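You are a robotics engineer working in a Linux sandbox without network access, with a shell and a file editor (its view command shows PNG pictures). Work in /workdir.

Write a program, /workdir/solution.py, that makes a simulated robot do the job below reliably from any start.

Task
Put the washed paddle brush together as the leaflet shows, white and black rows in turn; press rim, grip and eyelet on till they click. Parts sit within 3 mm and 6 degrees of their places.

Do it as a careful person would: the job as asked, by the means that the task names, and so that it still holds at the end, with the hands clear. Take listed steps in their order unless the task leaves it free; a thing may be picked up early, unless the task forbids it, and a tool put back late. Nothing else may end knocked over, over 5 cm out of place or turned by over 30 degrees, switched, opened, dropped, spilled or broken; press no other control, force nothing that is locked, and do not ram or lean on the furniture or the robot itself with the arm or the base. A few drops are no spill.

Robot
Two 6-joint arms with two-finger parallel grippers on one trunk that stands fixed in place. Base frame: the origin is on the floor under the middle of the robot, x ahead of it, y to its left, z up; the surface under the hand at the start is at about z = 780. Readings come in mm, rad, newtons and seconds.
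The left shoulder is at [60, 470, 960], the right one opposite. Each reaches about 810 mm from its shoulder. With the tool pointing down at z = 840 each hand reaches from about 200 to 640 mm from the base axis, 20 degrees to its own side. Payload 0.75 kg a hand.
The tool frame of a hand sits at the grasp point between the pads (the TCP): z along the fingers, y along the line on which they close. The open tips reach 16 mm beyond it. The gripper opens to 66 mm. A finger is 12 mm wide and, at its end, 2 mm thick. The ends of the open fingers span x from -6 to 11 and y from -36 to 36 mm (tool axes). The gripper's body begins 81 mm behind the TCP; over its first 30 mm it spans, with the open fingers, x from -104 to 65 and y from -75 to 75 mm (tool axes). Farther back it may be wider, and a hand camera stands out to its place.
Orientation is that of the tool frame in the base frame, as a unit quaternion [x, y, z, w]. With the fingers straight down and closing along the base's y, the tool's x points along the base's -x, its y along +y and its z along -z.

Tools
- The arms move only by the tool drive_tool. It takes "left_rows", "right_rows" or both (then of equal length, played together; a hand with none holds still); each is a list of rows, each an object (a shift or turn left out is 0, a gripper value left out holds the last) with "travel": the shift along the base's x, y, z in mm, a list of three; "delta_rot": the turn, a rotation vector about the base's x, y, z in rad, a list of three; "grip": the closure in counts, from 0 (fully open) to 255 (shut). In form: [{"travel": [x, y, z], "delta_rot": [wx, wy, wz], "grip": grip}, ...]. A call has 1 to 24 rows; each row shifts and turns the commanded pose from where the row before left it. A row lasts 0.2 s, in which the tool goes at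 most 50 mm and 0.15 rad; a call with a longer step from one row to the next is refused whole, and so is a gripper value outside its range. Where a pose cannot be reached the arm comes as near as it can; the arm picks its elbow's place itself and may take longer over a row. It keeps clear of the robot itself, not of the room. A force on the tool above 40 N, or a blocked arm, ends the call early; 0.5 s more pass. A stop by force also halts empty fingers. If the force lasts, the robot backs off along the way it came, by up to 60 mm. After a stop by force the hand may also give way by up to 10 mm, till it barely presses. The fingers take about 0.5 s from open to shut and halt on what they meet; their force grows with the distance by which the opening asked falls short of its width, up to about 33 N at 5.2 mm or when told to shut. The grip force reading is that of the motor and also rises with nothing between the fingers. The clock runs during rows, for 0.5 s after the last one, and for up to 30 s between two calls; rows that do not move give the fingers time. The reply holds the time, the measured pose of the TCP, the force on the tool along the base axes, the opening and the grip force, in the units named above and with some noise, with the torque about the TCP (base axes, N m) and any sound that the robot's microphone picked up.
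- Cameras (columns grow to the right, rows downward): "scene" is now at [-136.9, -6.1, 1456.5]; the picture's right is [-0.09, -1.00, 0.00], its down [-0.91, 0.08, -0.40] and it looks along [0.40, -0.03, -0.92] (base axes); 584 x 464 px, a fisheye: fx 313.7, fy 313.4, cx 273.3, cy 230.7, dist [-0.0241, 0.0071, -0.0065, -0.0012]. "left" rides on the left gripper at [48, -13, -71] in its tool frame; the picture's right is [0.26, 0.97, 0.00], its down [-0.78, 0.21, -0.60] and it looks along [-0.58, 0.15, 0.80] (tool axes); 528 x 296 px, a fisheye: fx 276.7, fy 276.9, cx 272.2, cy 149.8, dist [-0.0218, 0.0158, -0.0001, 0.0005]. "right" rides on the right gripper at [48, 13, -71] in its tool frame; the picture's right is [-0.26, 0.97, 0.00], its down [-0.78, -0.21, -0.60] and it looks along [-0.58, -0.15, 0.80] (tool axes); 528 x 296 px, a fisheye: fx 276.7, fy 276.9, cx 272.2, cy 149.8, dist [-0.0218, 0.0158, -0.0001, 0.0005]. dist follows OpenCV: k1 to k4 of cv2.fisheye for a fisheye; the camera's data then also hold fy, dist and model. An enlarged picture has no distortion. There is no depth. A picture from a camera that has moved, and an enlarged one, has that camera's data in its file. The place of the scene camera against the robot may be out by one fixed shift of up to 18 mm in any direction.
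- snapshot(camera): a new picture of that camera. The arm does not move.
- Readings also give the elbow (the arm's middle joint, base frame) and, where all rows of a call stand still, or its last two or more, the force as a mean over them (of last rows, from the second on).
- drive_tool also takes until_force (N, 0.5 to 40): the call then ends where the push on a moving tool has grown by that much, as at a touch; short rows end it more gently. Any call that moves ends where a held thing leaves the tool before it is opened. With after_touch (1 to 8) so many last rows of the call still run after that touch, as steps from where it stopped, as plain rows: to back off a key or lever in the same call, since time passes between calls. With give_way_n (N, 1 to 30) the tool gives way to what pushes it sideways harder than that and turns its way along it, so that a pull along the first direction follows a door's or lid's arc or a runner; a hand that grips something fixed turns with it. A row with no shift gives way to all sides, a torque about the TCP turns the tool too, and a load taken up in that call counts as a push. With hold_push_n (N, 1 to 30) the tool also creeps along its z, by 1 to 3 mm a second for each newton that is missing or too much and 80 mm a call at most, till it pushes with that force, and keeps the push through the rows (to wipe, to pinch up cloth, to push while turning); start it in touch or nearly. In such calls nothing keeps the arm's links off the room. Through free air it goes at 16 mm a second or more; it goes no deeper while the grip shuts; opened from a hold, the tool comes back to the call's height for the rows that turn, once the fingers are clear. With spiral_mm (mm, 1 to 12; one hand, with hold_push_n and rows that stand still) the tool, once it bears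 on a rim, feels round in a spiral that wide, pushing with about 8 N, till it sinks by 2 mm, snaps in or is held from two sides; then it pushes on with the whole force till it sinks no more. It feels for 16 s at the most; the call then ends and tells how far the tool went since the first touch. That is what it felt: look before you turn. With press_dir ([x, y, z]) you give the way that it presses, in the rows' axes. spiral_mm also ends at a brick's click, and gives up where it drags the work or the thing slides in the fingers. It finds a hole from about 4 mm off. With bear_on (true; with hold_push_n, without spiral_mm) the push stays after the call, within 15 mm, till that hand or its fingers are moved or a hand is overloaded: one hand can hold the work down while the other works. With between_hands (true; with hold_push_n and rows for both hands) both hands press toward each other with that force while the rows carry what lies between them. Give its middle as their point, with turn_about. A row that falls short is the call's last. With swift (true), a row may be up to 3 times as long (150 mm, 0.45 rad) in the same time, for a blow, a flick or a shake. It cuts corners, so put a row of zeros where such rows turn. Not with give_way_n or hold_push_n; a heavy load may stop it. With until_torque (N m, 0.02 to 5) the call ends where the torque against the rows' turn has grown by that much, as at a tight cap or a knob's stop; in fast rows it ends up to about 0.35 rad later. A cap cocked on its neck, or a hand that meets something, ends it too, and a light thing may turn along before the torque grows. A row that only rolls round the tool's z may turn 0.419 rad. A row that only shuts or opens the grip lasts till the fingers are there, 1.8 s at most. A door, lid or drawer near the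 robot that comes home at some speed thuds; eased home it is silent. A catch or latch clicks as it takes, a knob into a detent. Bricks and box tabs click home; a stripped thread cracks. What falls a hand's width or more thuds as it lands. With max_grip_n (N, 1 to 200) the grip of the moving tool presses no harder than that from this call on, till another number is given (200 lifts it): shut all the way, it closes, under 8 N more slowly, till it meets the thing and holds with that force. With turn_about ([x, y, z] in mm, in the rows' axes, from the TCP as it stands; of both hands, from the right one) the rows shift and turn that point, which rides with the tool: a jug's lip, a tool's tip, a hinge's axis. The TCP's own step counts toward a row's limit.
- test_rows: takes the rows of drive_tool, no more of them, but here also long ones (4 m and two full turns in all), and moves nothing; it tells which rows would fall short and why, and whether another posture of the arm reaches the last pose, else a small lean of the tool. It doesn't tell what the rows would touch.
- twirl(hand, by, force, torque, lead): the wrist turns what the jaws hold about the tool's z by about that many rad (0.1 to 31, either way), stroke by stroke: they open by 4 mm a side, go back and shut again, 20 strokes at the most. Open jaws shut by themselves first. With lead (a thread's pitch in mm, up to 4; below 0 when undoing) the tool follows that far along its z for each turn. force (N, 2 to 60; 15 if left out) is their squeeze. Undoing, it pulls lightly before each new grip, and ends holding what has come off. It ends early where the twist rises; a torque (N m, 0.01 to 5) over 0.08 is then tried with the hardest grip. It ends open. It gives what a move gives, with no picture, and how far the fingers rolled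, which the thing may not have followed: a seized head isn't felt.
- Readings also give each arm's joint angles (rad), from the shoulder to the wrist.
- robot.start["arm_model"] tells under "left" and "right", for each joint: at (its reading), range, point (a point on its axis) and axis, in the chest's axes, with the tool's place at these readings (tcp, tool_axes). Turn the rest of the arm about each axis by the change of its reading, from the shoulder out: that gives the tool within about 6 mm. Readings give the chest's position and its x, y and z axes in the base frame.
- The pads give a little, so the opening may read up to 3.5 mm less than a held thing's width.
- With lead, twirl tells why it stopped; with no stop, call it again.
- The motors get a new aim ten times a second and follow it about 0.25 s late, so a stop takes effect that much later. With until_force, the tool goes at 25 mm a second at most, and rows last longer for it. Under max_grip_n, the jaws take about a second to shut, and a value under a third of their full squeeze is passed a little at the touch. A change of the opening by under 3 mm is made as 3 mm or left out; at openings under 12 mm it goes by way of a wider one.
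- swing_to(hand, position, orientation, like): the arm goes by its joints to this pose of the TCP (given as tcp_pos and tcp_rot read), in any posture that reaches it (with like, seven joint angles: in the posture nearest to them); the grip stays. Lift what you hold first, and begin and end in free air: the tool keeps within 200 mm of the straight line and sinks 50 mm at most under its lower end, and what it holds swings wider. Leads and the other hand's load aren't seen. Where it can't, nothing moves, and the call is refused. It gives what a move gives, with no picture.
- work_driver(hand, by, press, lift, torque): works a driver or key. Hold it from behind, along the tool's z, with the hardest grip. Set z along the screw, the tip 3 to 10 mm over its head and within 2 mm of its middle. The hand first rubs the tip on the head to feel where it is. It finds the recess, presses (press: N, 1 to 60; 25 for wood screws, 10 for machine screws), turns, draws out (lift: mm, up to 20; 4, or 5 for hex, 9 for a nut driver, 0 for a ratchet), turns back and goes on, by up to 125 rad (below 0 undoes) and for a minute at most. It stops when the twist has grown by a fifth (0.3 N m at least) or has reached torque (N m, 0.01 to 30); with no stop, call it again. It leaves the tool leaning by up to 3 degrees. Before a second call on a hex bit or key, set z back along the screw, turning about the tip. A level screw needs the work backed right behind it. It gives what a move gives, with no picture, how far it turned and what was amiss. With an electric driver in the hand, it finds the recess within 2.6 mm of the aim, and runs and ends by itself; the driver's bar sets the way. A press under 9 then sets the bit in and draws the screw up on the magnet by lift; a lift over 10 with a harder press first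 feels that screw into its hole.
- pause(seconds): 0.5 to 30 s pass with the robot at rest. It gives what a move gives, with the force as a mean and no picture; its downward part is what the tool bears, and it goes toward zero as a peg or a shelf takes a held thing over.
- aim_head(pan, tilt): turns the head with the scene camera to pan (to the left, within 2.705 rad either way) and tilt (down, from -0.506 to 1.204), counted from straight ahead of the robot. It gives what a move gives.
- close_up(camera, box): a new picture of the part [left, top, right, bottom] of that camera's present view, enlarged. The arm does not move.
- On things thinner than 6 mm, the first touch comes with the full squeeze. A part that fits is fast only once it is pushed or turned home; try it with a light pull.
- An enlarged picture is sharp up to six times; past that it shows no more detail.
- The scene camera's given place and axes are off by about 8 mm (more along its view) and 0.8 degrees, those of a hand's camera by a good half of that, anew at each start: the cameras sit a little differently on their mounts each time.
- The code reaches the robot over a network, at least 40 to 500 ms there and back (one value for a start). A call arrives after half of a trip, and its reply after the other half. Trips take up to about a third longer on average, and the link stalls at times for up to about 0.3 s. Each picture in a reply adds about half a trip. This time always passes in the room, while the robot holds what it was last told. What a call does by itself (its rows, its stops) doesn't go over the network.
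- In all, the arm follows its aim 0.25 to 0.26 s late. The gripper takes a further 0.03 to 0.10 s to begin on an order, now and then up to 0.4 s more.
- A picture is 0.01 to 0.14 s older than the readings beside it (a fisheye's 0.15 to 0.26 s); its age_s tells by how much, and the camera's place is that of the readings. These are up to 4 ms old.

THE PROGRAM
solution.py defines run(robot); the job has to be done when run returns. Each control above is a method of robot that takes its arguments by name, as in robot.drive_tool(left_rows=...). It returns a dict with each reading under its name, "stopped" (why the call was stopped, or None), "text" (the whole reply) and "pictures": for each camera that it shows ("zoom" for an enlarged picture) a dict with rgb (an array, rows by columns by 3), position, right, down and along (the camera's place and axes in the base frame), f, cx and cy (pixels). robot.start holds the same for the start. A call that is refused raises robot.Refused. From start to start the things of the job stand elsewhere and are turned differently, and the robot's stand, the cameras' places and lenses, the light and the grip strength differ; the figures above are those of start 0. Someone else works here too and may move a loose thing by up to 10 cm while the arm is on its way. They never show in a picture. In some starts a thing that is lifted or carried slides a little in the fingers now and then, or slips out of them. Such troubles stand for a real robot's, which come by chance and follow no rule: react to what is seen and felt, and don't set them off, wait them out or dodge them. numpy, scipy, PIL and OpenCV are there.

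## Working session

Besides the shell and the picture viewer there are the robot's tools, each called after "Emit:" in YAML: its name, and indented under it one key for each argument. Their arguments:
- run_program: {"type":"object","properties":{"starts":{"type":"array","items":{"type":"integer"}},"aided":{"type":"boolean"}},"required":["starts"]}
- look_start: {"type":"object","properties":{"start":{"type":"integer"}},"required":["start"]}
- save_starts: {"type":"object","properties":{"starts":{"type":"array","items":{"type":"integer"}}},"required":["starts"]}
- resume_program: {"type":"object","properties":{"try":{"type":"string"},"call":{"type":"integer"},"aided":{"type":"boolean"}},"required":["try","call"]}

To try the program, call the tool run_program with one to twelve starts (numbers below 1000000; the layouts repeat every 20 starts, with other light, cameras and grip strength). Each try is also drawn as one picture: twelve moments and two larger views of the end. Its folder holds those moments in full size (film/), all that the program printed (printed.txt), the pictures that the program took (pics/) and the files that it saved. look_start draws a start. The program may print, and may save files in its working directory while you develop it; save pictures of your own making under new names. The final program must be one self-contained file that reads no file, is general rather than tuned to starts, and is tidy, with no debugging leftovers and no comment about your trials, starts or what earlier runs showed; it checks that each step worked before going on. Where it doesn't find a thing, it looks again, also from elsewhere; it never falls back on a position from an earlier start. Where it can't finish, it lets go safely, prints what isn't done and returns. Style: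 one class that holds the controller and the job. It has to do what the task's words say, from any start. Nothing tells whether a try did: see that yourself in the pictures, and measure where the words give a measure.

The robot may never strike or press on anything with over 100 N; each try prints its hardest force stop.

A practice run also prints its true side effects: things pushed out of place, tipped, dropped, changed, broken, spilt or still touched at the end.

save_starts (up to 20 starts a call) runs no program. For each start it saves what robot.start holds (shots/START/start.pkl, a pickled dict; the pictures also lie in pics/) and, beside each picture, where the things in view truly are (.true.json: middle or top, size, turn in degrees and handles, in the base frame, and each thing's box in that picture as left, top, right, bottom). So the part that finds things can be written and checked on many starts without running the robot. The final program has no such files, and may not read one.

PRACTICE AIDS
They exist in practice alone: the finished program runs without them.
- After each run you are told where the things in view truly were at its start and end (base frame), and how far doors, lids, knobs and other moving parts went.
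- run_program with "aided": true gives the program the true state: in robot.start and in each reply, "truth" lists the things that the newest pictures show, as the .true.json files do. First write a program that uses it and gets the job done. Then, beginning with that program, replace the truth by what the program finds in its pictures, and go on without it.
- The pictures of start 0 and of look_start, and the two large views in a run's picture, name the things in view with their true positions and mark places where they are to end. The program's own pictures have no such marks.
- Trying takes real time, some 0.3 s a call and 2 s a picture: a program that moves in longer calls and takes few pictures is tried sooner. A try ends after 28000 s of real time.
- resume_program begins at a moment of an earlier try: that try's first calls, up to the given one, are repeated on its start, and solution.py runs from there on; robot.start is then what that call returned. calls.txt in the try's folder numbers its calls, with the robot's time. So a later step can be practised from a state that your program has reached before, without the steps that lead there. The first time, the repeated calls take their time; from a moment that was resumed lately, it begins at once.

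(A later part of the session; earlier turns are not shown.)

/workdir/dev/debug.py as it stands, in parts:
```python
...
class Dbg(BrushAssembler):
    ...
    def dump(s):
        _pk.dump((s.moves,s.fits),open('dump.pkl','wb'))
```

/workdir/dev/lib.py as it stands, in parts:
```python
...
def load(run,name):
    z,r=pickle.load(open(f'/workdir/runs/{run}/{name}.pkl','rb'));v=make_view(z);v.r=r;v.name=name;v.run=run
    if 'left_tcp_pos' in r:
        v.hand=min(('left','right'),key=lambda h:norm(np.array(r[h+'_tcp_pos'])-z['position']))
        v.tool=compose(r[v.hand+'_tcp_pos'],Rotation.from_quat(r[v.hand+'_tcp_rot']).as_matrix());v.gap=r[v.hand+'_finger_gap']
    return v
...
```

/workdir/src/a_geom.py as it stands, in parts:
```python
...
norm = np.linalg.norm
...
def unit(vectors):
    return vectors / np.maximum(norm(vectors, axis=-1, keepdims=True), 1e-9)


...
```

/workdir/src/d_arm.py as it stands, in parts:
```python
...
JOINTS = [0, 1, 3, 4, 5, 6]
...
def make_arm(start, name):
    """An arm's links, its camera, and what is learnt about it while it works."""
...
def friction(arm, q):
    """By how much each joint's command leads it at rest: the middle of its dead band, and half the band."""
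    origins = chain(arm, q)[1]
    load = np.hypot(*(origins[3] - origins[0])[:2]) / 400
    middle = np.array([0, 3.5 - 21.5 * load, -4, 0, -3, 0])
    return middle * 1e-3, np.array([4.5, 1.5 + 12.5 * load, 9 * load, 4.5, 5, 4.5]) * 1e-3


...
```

View /workdir/v/a.png

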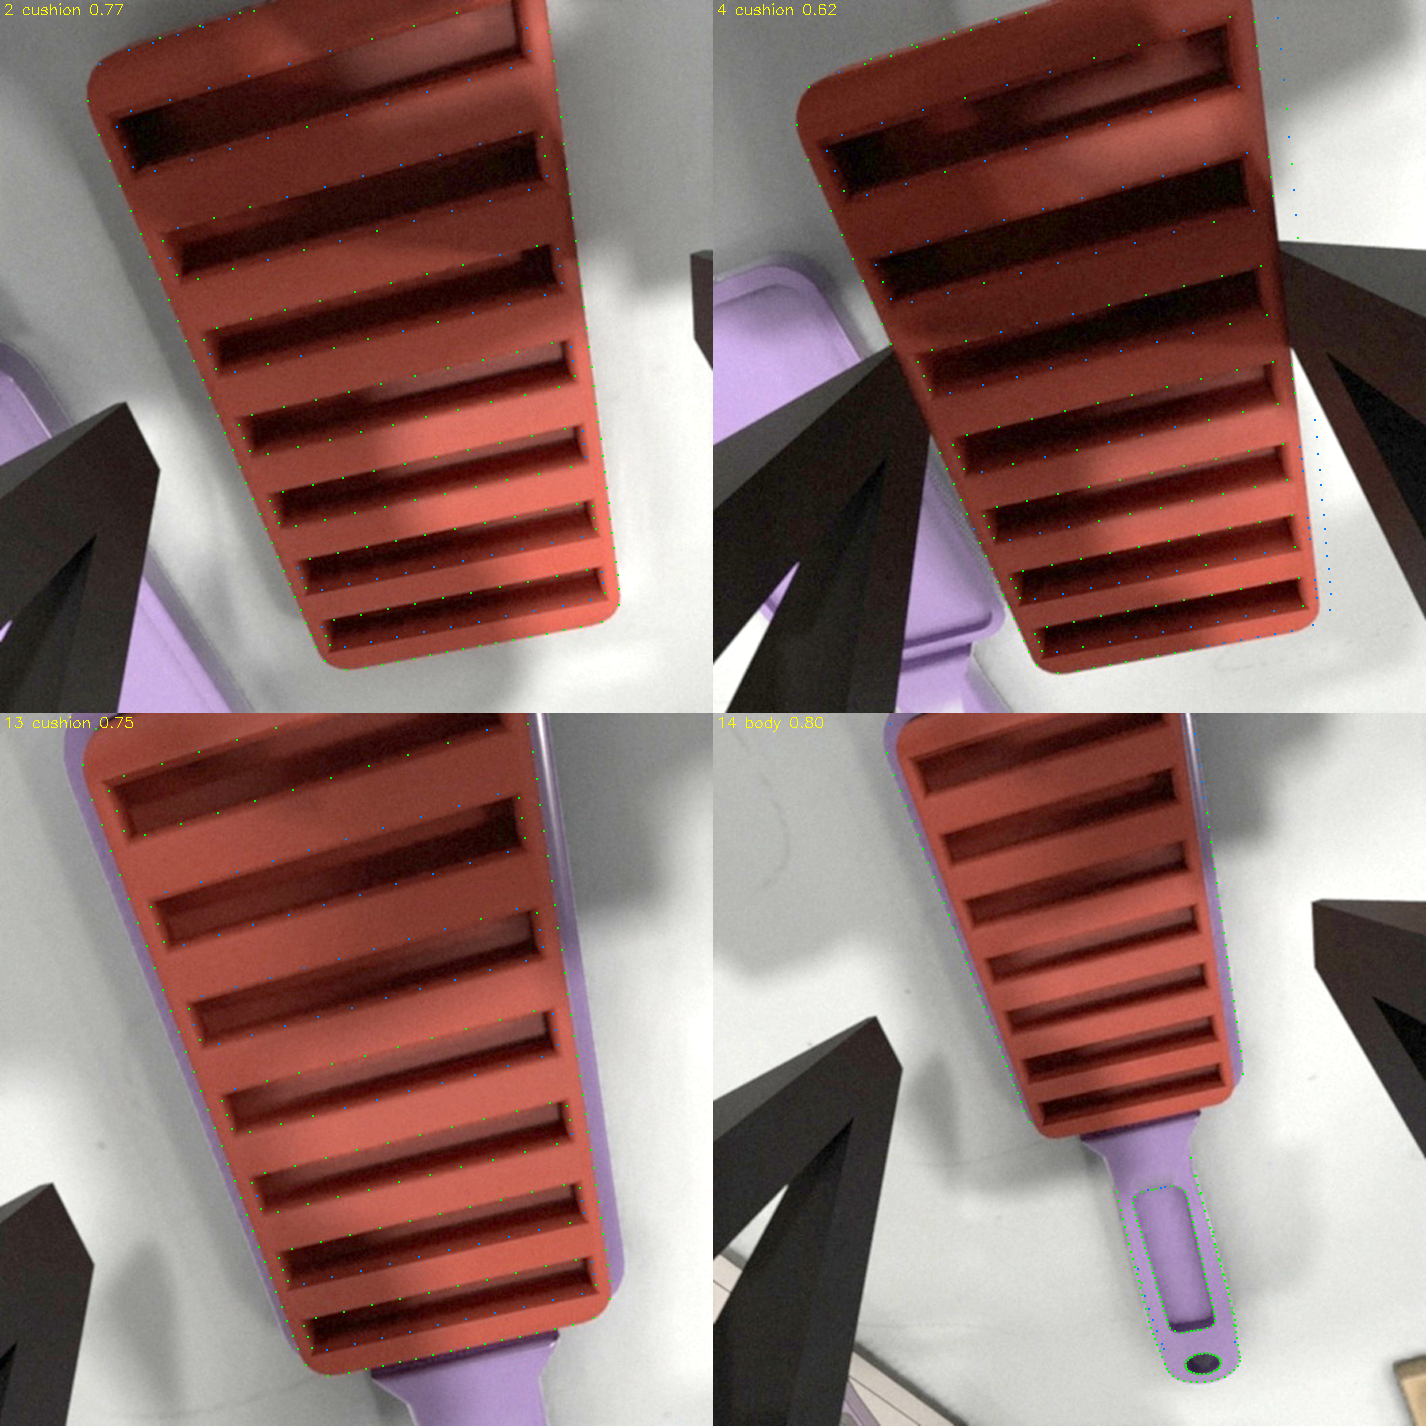

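```bash
cd /workdir; cat > dev/mv.py <<'EOF'
import sys
from lib import *
run=sys.argv[1];moves,fits=pickle.load(open(f'/workdir/runs/{run}/dump.pkl','rb'))
st=pickle.load(open('/workdir/shots/%d/start.pkl'%(int(run.split('start')[1])%20),'rb'));A=[make_arm(st,h) for h in('left','right')]
t0,t1=float(sys.argv[2]),float(sys.argv[3]);prev=None
f=lambda x,k='%.0f':' '.join(k%v for v in x+0.)
for i,(c,who,arms,r) in enumerate(moves[:-1]):
    nxt=moves[i+1][2]
    k=[j for j in(0,1) if arms[j][0] is not None and np.any(arms[j][0]!=nxt[j][0])]
    if k and t0<=r['time_s']<=t1:
        k=k[0];a=A[k];q=np.array(r[a.name+'_joint angles'])[JOINTS]*a.signs;p=np.array(r[a.name+'_tcp_pos']);pp=np.array(moves[i-1][3][a.name+'_tcp_pos']);u=unit((p-a.shoulder)*[1,1,0]);B=np.array([u,[-u[1],u[0],0],[0,0,1]])
        m,h=friction(a,q);print('%.1f'%r['time_s'],who[:6],'r%d'%norm((p-a.shoulder)[:2]),'dcmd',f((nxt[k][0]-arms[k][0])*1e3,'%.1f'),'| off',f((nxt[k][0]-q)*1e3),'| rel',f((nxt[k][0]-q-m)/h,'%.1f'),'| mv',f(B@(p-pp),'%.1f'),'F',r[a.name+'_ft_force'][2])
EOF
python3 dev/mv.py 009_start3 6 42
```

```text
8.0 travel r499 dcmd -977.8 1063.7 -856.1 -0.0 -214.6 305.3 | off -0 -3 5 -0 -14 -1 | rel -0.1 1.2 0.8 -0.0 -2.1 -0.3 | mv 375.4 182.8 -146.1 F 2.1
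10.2 travel r504 dcmd 1.4 81.5 -56.4 28.7 -6.3 -42.5 | off 1 -3 -20 3 3 -8 | rel 0.2 1.2 -1.4 0.6 1.2 -1.7 | mv 4.9 -4.4 -31.4 F 0.6
11.4 settle r505 dcmd 0.0 16.0 0.0 11.5 -6.9 -14.6 | off 1 -2 -17 3 4 -6 | rel 0.2 1.3 -1.1 0.7 1.5 -1.4 | mv 0.6 -2.0 -7.0 F 0.6
12.2 settle r503 dcmd 0.0 3.5 0.0 1.6 11.3 0.0 | off 1 -7 -11 2 4 -4 | rel 0.2 1.0 -0.6 0.4 1.3 -1.0 | mv -2.1 -0.8 -3.6 F 0.5
13.1 settle r503 dcmd -0.7 0.0 -5.5 0.0 5.6 0.0 | off 0 -7 -16 2 4 -4 | rel 0.1 1.0 -1.0 0.4 1.5 -1.0 | mv -0.1 0.3 0.8 F 0.7
13.9 settle r504 dcmd 0.0 0.0 -2.7 0.0 0.0 0.0 | off 0 -9 -12 2 -1 -4 | rel 0.1 0.9 -0.7 0.4 0.5 -1.0 | mv 0.9 0.0 1.1 F 0.7
15.1 travel r501 dcmd 9.9 3.8 43.1 -22.3 -48.3 22.6 | off 3 -5 1 -4 -9 5 | rel 0.7 1.1 0.4 -1.0 -1.2 1.2 | mv -2.8 -0.1 -8.4 F 1.5
16.0 settle r502 dcmd 0.0 1.5 0.0 0.0 -12.2 0.0 | off 3 -7 -2 -3 -6 2 | rel 0.7 1.0 0.1 -0.8 -0.7 0.5 | mv 1.6 -0.1 -2.5 F 1.5
16.8 settle r502 dcmd 0.0 0.0 0.0 -1.3 -3.8 0.0 | off 3 -11 -2 -5 -10 2 | rel 0.7 0.8 0.1 -1.1 -1.4 0.5 | mv -0.3 0.1 -1.7 F 1.3
17.6 settle r505 dcmd 0.0 0.0 -28.3 -0.9 20.5 0.0 | off 3 -11 -12 -4 -2 -2 | rel 0.7 0.8 -0.7 -0.8 0.3 -0.4 | mv 3.5 0.1 4.6 F 0.4
18.5 settle r507 dcmd 0.0 2.4 0.0 0.0 7.6 0.0 | off 3 -8 -9 -4 5 -2 | rel 0.7 0.9 -0.4 -0.8 1.6 -0.4 | mv 1.3 0.1 0.8 F 1.5
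19.3 settle r505 dcmd 0.0 3.8 0.0 0.0 12.2 0.0 | off 3 -5 -9 -4 8 0 | rel 0.7 1.1 -0.4 -0.8 2.3 0.1 | mv -1.8 -0.2 0.0 F 0.6
20.1 settle r503 dcmd 0.0 3.7 0.0 -0.8 4.0 0.0 | off 3 -4 -9 -4 7 0 | rel 0.7 1.2 -0.4 -1.0 2.1 0.1 | mv -1.7 -0.0 -1.6 F 0.9
23.6 travel r504 dcmd 3.3 -51.3 -15.9 -5.0 23.1 6.1 | off 4 -38 -15 -0 2 -2 | rel 0.8 -0.8 -1.0 -0.1 1.1 -0.4 | mv 0.8 -0.0 11.8 F -3.2
24.9 travel r503 dcmd 0.0 -45.1 -24.8 9.2 69.9 -9.5 | off 4 -36 -17 2 4 -3 | rel 0.8 -0.7 -1.2 0.4 1.5 -0.7 | mv -0.1 -1.9 30.8 F -2.5
27.0 travel r544 dcmd 130.2 188.3 -301.7 -11.3 157.5 222.0 | off -1 -7 0 -5 -6 1 | rel -0.3 1.0 0.3 -1.0 -0.6 0.2 | mv 45.0 -65.5 5.8 F 0.4
29.1 travel r558 dcmd -13.5 80.0 -70.5 -0.7 -45.6 -21.2 | off -3 -7 -19 -3 -1 -4 | rel -0.6 1.0 -1.2 -0.7 0.4 -0.9 | mv 13.9 6.9 -30.2 F 0.7
30.6 travel r555 dcmd 2.0 0.3 50.3 -2.1 -31.5 15.9 | off -1 -10 1 -0 -3 3 | rel -0.2 0.9 0.4 -0.1 -0.0 0.6 | mv -3.1 1.2 -10.3 F 1.9
31.5 settle r555 dcmd 12.6 0.0 0.0 0.0 -6.7 0.0 | off 4 -10 -2 -0 -1 -0 | rel 0.9 0.9 0.1 -0.1 0.4 -0.1 | mv 0.4 -4.6 -1.5 F 1.9
32.3 settle r560 dcmd 0.0 0.0 -23.0 -4.0 0.0 2.3 | off 4 -12 -8 -2 -6 -0 | rel 0.9 0.8 -0.3 -0.5 -0.6 -0.0 | mv 4.2 -0.7 4.0 F 0.7
33.2 settle r557 dcmd 0.0 3.6 0.0 -6.8 18.0 0.0 | off 4 -10 -8 -4 3 -0 | rel 0.9 0.9 -0.3 -0.9 1.2 -0.0 | mv -2.1 1.1 -0.2 F -0.5
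34.0 settle r557 dcmd 0.0 3.2 0.0 -1.8 1.5 0.0 | off 4 -7 -8 -4 5 3 | rel 0.9 1.0 -0.3 -0.9 1.5 0.7 | mv -0.1 0.3 -0.2 F 1.0
34.8 settle r556 dcmd 0.0 2.9 0.0 0.0 1.3 4.0 | off 4 -6 -12 -3 6 4 | rel 0.9 1.1 -0.7 -0.6 1.8 0.9 | mv -1.0 0.4 -2.1 F 0.8
36.1 settle r555 dcmd 0.6 7.0 -5.1 0.0 0.0 1.1 | off 2 -4 -15 -1 6 1 | rel 0.5 1.2 -0.9 -0.2 1.8 0.2 | mv -1.0 -0.2 -3.0 F 1.6
36.9 settle r556 dcmd 0.3 2.5 -5.6 0.0 0.0 0.0 | off 3 -3 -19 -1 4 1 | rel 0.6 1.3 -1.2 -0.2 1.4 0.2 | mv 0.3 -0.0 0.0 F 1.3
37.7 settle r557 dcmd 0.3 1.9 -4.5 0.0 0.0 0.0 | off 3 -8 -9 -1 -3 1 | rel 0.7 1.0 -0.4 -0.2 -0.0 0.2 | mv 1.6 -0.2 0.2 F 3.0
38.5 settle r557 dcmd 0.0 0.0 0.0 0.0 1.8 0.0 | off 3 -8 -7 -1 -1 1 | rel 0.7 1.0 -0.3 -0.2 0.3 0.2 | mv 0.1 -0.1 0.0 F 0.9
39.4 settle r557 dcmd 0.0 0.0 0.0 0.0 2.2 0.0 | off 3 -8 -7 -1 1 1 | rel 0.7 1.0 -0.3 -0.2 0.8 0.2 | mv 0.0 0.0 0.0 F 2.2
40.2 settle r557 dcmd 0.0 0.0 0.0 0.0 2.2 0.0 | off 3 -8 -7 -1 3 1 | rel 0.7 1.0 -0.3 -0.2 1.2 0.2 | mv 0.0 0.0 0.0 F 2.9
41.0 settle r557 dcmd 0.0 0.0 0.0 0.0 2.2 0.0 | off 3 -8 -7 -1 4 -2 | rel 0.7 1.0 -0.3 -0.2 1.5 -0.4 | mv -0.1 0.1 -0.1 F 2.7
41.9 settle r557 dcmd 0.0 0.0 -0.4 0.0 2.5 -10.5 | off 3 -8 -8 -1 7 -10 | rel 0.7 1.0 -0.3 -0.2 2.0 -2.3 | mv -0.1 -0.1 0.0 F 2.2
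```

```bash
cd /workdir && ls && cat build.sh && wc -l src/*.py dev/*.py && cat src/a_geom.py src/b_shapes.py
```

```text
__pycache__
build.sh
dev
list.py
pics
runs
shots
solution.py
src
start0
v
#!/bin/bash
cd /workdir; cat src/[a-y]_*.py "$@" > solution.py; python3 -m py_compile solution.py
  134 src/a_geom.py
  121 src/b_shapes.py
  207 src/c_see.py
  112 src/d_arm.py
  165 src/f_ctl.py
   14 dev/an1.py
   32 dev/an2.py
   23 dev/an3.py
   15 dev/an4.py
   69 dev/base.py
   26 dev/ctl0.py
   35 dev/debug.py
   84 dev/exp1.py
   28 dev/kin.py
   87 dev/lib.py
   28 dev/m_body.py
   20 dev/m_cush.py
   44 dev/m_fin.py
   21 dev/m_rest.py
   27 dev/m_rest2.py
    8 dev/m_rim.py
   11 dev/mont.py
   12 dev/mv.py
   10 dev/pm.py
   10 dev/show.py
  100 dev/vis0.py
 1443 total
from types import SimpleNamespace

import cv2
import numpy as np
from scipy.spatial.transform import Rotation

inv = np.linalg.inv
norm = np.linalg.norm
RANDOM = np.random.default_rng(0)


# ---------------------------------------------------------------- frames

def frame(x=0.0, y=0.0, z=0.0, yaw=0.0, pitch=0.0, roll=0.0):
    """A 4 x 4 pose from a place in mm and angles in degrees."""
    pose = np.eye(4)
    pose[:3, :3] = Rotation.from_euler("ZYX", [yaw, pitch, roll], degrees=True).as_matrix()
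    pose[:3, 3] = x, y, z
    return pose


def compose(place, axes):
    pose = np.eye(4)
    pose[:3, :3], pose[:3, 3] = axes, place
    return pose


def apply(pose, points):
    return np.asarray(points, float) @ pose[:3, :3].T + pose[:3, 3]


def turn(vector):
    return Rotation.from_rotvec(vector).as_matrix()


def rotvec(axes):
    return Rotation.from_matrix(axes[:3, :3]).as_rotvec()


def nudge(pose, step):
    """The pose shifted and turned in its own axes."""
    return pose @ compose(step[:3], turn(step[3:]))


def offset(pose, other):
    """The step that nudges pose onto other."""
    between = inv(pose) @ other
    return np.r_[between[:3, 3], rotvec(between)]


def yaw_of(pose):
    return np.degrees(np.arctan2(pose[1, 0], pose[0, 0]))


def tilt_of(pose):
    return np.degrees(np.arccos(np.clip(pose[2, 2], -1, 1)))


def wrap(angle, period=360.0):
    return (angle + period / 2) % period - period / 2


def unit(vectors):
    return vectors / np.maximum(norm(vectors, axis=-1, keepdims=True), 1e-9)


# ---------------------------------------------------------------- edges and solids
# An edge sample is a row of point and tangent. A solid is six planes, negative inside.

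def line(start, end, step=2.5):
    start, end = np.array(start, float), np.array(end, float)
    count = max(2, round(norm(end - start) / step))
    along = (np.arange(count)[:, None] + 0.5) / count
    return np.hstack([start + along * (end - start), np.tile(unit(end - start), (count, 1))])


def arc(x, y, z, radius, start=0, end=360, count=24):
    angle = np.radians(start + (end - start) * (np.arange(count) + 0.5) / count)
    cos, sin = np.cos(angle), np.sin(angle)
    return np.stack([x + radius * cos, y + radius * sin, z + 0 * cos, -sin, cos, 0 * cos], 1)


def outline(x, z, a, b, radius=0.0, counts=(20, 12, 2)):
    """A rounded rectangle of half sizes a and b about (x, 0, z), counter-clockwise."""
    parts = []
    for k, (sx, sy) in enumerate([(1, 1), (-1, 1), (-1, -1), (1, -1)]):
        if k % 2:
            ends = (x + sx * a, sy * (b - radius), z), (x + sx * a, -sy * (b - radius), z)
        else:
            ends = (x + sx * (a - radius), sy * b, z), (x - sx * (a - radius), sy * b, z)
        parts.append(line(*ends, norm(np.subtract(*ends)) / counts[k % 2]))
        if radius:
            parts.append(arc(x + sx * (a - radius), sy * (b - radius), z, radius, 90 * k, 90 * k + 90, counts[2]))
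    return np.vstack(parts)


def tagged(edges, hollow=False, brink=False, border=False):
    """Adds two marks: the edge is the top of a wall, and the part's colour ends at it."""
    return np.c_[edges * np.repeat([1, -1 if hollow else 1], 3), np.tile([brink, border], (len(edges), 1))]


def box(x0, x1, y0, y1, z0, z1):
    return np.array([[-1, 0, 0, x0], [1, 0, 0, -x1], [0, -1, 0, y0],
                     [0, 1, 0, -y1], [0, 0, -1, z0], [0, 0, 1, -z1]], float)


def walls(x, a, b, inner_a, inner_b, z0, z1, corner=0.0):
    """Four solids round a rectangular hollow."""
    return [box(x - a + corner, x + a - corner, inner_b, b, z0, z1),
            box(x - a + corner, x + a - corner, -b, -inner_b, z0, z1),
            box(x + inner_a, x + a, -b + corner, b - corner, z0, z1),
            box(x - a, x - inner_a, -b + corner, b - corner, z0, z1)]


def grid(xs, ys, z):
    return np.array([(x, y, z) for x in xs for y in ys], float)


def moved(pose, solids, grow=0.0):
    planes = np.asarray(solids) @ inv(pose)
    planes[..., 3] -= grow
    return planes


def hidden(points, eye, solids):
    """Which points have a solid between them and the eye."""
    if not len(solids):
        return np.zeros(len(points), bool)
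    near = solids[..., :3] @ points.T + solids[..., 3:]
    far = (solids[..., :3] @ eye + solids[..., 3])[..., None]
    cut = near / np.where(near == far, 1e-9, near - far)
    enter = np.where((near > 0) & (far <= 0), cut, 0).max(1)
    leave = np.where((near <= 0) & (far > 0), cut, 1).min(1)
    return ((enter < leave) & ~((near > 0) & (far > 0)).any(1)).any(0)


# ---------------------------------------------------------------- the parts (mm)

TRAY_FLOOR, TRAY_TOP, HANDLE_TOP = 4.0, 7.0, 11.0
GROOVE_X, GROOVE_FLOOR, HOLE_X = -107.2, 7.0, -160.0
SLOTS, SLOT_FLOOR = 13.0 * np.arange(-3, 4), 3.5
RACK_SLOTS, RACK_FLOOR = 27.0 * np.arange(-3, 4), 11.0


def finger_shape(gap):
    """Both fingers in the tool's frame, from their tips up."""
    edges, solids = [], []
    for side in (1, -1):
        def corner(front, outer, up):
            return (5 + 0.178 * up if front else -4.9 - 0.37 * up,
                    side * (gap / 2 + (1.56 + 0.449 * up if outer else 0.098 * up - 0.14)), 16 - up)

        edges += [line(corner(*kind, 1), corner(*kind, 30), 1.6) for kind in ((1, 1), (1, 0), (0, 0))]
        edges += [line(corner(1, 0, 0), corner(1, 1, 0), 0.6), line(corner(1, 0, 0), corner(0, 0, 0), 1)]
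        planes = np.array([[1, 0, 0.178, -7.85], [-1, 0, 0.37, -10.82], [0, side, 0.449, -gap / 2 - 8.74],
                           [0, -side, -0.098, gap / 2 + 1.43], [0, 0, 1, -16], [0, 0, -1, -70]])
        solids.append(planes / norm(planes[:, :3], axis=1, keepdims=True))
    return SimpleNamespace(edges=tagged(np.vstack(edges)), solids=np.array(solids), colour=None)


def make_shape(edges, solids, size, colour=None, inside=(), around=()):
    """A part with its foot on z = 0. size: from x, to x, half width, height."""
    return SimpleNamespace(
        edges=np.vstack(edges), solids=np.array(solids), size=size, colour=colour,
        inside=np.vstack([points[:, :3] for points in inside]) if colour else None,
        around=np.vstack([points[:, :3] for points in around]) if colour else None)


def body_shape():
    """The origin lies under the middle of the tray, and the handle points along -x."""
    def beside_neck(edges):
        return edges[(edges[:, 0] > -50) | (np.abs(edges[:, 1]) > 19)]

    def handle(z, grow=0.0):
        xs, widths = (-160, -148, -135, -100, -68), np.array([13.35, 13.75, 14.1, 12.75, 11.0]) + grow
        parts = [arc(-159.8, 0, z, widths[0], 90, 270, 16)]
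        for k in range(4):
            parts += [line((xs[k + 1], widths[k + 1], z), (xs[k], widths[k], z), 3.5),
                      line((xs[k], -widths[k], z), (xs[k + 1], -widths[k + 1], z), 3.5)]
        return np.vstack(parts)

    edges = [tagged(beside_neck(outline(0, 7, 52, 28.9, 9.4, (30, 14, 3))), brink=True, border=True),
             tagged(beside_neck(outline(0, 0.3, 52, 29, 9.4, (12, 6, 2)))),
             tagged(outline(0, 7, 48.55, 26, 6, (24, 14, 2)), hollow=True, brink=True),
             tagged(outline(0, 4, 48.55, 26, 6, (10, 6, 1))),
             tagged(outline(GROOVE_X, 11, 33.2, 7.85, 4.8, (24, 5, 3)), hollow=True, brink=True),
             tagged(arc(HOLE_X, 0, 11, 6.2, count=30), hollow=True, border=True),
             tagged(handle(9.8), brink=True, border=True), tagged(handle(1.6)[::2])]
    solids = (walls(0, 51.7, 28.7, 48.55, 26, 0, 6.9, 3) + walls(GROOVE_X, 46, 11.3, 33.2, 7.85, 0, 10.4)
              + [box(-49, 49, -26, 26, 0, 4), box(-170, -53, -9, 9, 0, 9), box(-163, -90, -12.5, 12.5, 1, 7)])
    return make_shape(edges, solids, (-173, 52, 29, 11), "purple",
                      [outline(0, 7, 50.3, 27.3, 8), handle(11, -2.5)],
                      [beside_neck(outline(0, 7, 54.5, 31.5, 11)), handle(10, 2.5)])


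def cushion_shape():
    edges = [tagged(outline(0, 10, 47.7, 25.3, 5.4, (30, 14, 2)), brink=True, border=True),
             tagged(outline(0, 0.2, 47.5, 25.1, 5.4, (14, 8, 1)), border=True)]
    solids = [box(-45.7, 45.7, 23, 25.1, 0, 9.9), box(-45.7, 45.7, -25.1, -23, 0, 9.9),
              box(-47.4, 47.4, -22, 22, 0, SLOT_FLOOR), box(-47.4, -42.2, -23, 23, 0, 9.9)]
    for x in SLOTS:
        edges.append(tagged(outline(x, 10, 3.2, 23, 0, (3, 10, 0)), hollow=True, brink=True))
        solids.append(box(x + 3.2, min(x + 9.8, 47.4), -23, 23, 0, 9.9))
    return make_shape(edges, solids, (-48, 48, 25.3, 10), "red",
                      [outline(0, 10, 46, 24, 3), grid(SLOTS[1:] - 6.5, (-15, 0, 15), 10)],
                      [outline(0, z, 50.5, 28, 5) for z in (0, 10)])


def rim_shape():
    edges = [tagged(outline(0, 9.4, 52, 28.9, 9.4, (30, 14, 3)), brink=True, border=True),
             tagged(outline(0, 0, 52, 29, 9.4, (12, 6, 2))),
             tagged(outline(0, 10, 44.5, 19.4, 4.1, (30, 14, 2)), hollow=True, border=True)]
    solids = walls(0, 51.5, 28.5, 48.5, 26, 0, 9.1, 3) + walls(0, 50, 27, 44.7, 19.6, 8, 9.7, 3)
    return make_shape(edges, solids, (-52, 52, 29, 10), "purple",
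                      [outline(0, 10, 50, 27, 8), outline(0, 10, 46.5, 21.5, 5)],
                      [outline(0, 10, 54.5, 31.5, 11), outline(0, 10, 42, 17, 3)])


def grip_shape():
    edges = [tagged(outline(0, 11.2, 33, 7.5, 4.9, (30, 5, 4)), brink=True, border=True),
             tagged(outline(0, 0.3, 32.8, 7.1, 4.9, (20, 4, 3)), border=True)]
    solids = [box(-30, 30, -7.1, 7.1, 0.5, 10.8), box(-32.5, 32.5, -4, 4, 0.5, 10.8)]
    return make_shape(edges, solids, (-33, 33, 7.5, 12), "dark",
                      [outline(0, z, 31.5, 6, 3, (14, 3, 1)) for z in (2, 10)],
                      [outline(0, z, 35.5, 10, 6, (20, 5, 2)) for z in (0, 11)])


def eyelet_shape():
    circles = [(16, 8.18), (15, 9), (10.3, 9), (1.2, 6.15), (16, 4.66), (15.3, 4.02)]
    edges = [tagged(arc(0, 0, z, radius), brink=z == 15) for z, radius in circles]
    solids = ([box(4.1, 8.7, -2.3, 2.3, 10.3, 15) @ frame(yaw=yaw) for yaw in range(0, 360, 30)]
              + [box(-5.6, 5.6, -2.3, 2.3, 0, 10.3) @ frame(yaw=yaw) for yaw in range(0, 180, 45)])
    return make_shape(edges, solids, (-9, 9, 9, 16))


def rack_shape():
    edges = [tagged(outline(0, 15.8, 94.9, 27.9, 2, (40, 14, 1)), brink=True, border=True),
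             tagged(outline(0, 8.3, 94.9, 27.9, 2, (20, 6, 1)), border=True)]
    edges += [tagged(outline(x, 16, 3.5, 23.45, 0, (3, 10, 0)), hollow=True, border=True) for x in RACK_SLOTS]
    return make_shape(edges, [box(-94.4, 94.4, -27.6, 27.6, 0, 15)], (-103, 103, 38, 34), "teal",
                      [outline(0, 16, 93, 26, 0, (40, 10, 0)),
                       grid(np.r_[RACK_SLOTS - 6, RACK_SLOTS + 6], (-20, -7, 7, 20), 16)],
                      [outline(0, z, 98, 31, 0, (40, 10, 0)) for z in (10, 16)]
                      + [grid(RACK_SLOTS, range(-21, 22, 3), 16.5)])


def row_shape(white):
    """A strip along x with nine ball-tipped pins or eight tufts."""
    edges = [tagged(outline(0, 6, 22.3, 2.5, 0, (30, 8, 0)), brink=True),
             tagged(outline(0, 0, 22.3, 2.5, 0, (20, 6, 0)))]
    solids = [box(-22.3, 22.3, -2.5, 2.5, 0, 6)]
    if white:
        edges += [tagged(arc(x, 0, 22, 1.1, count=8)) for x in range(-16, 17, 4)]
    solids.append(box(-17, 17, -1, 1, 6, 20.8))
    return make_shape(edges, solids, (-22.3, 22.3, 2.5, 23 if white else 21))
```

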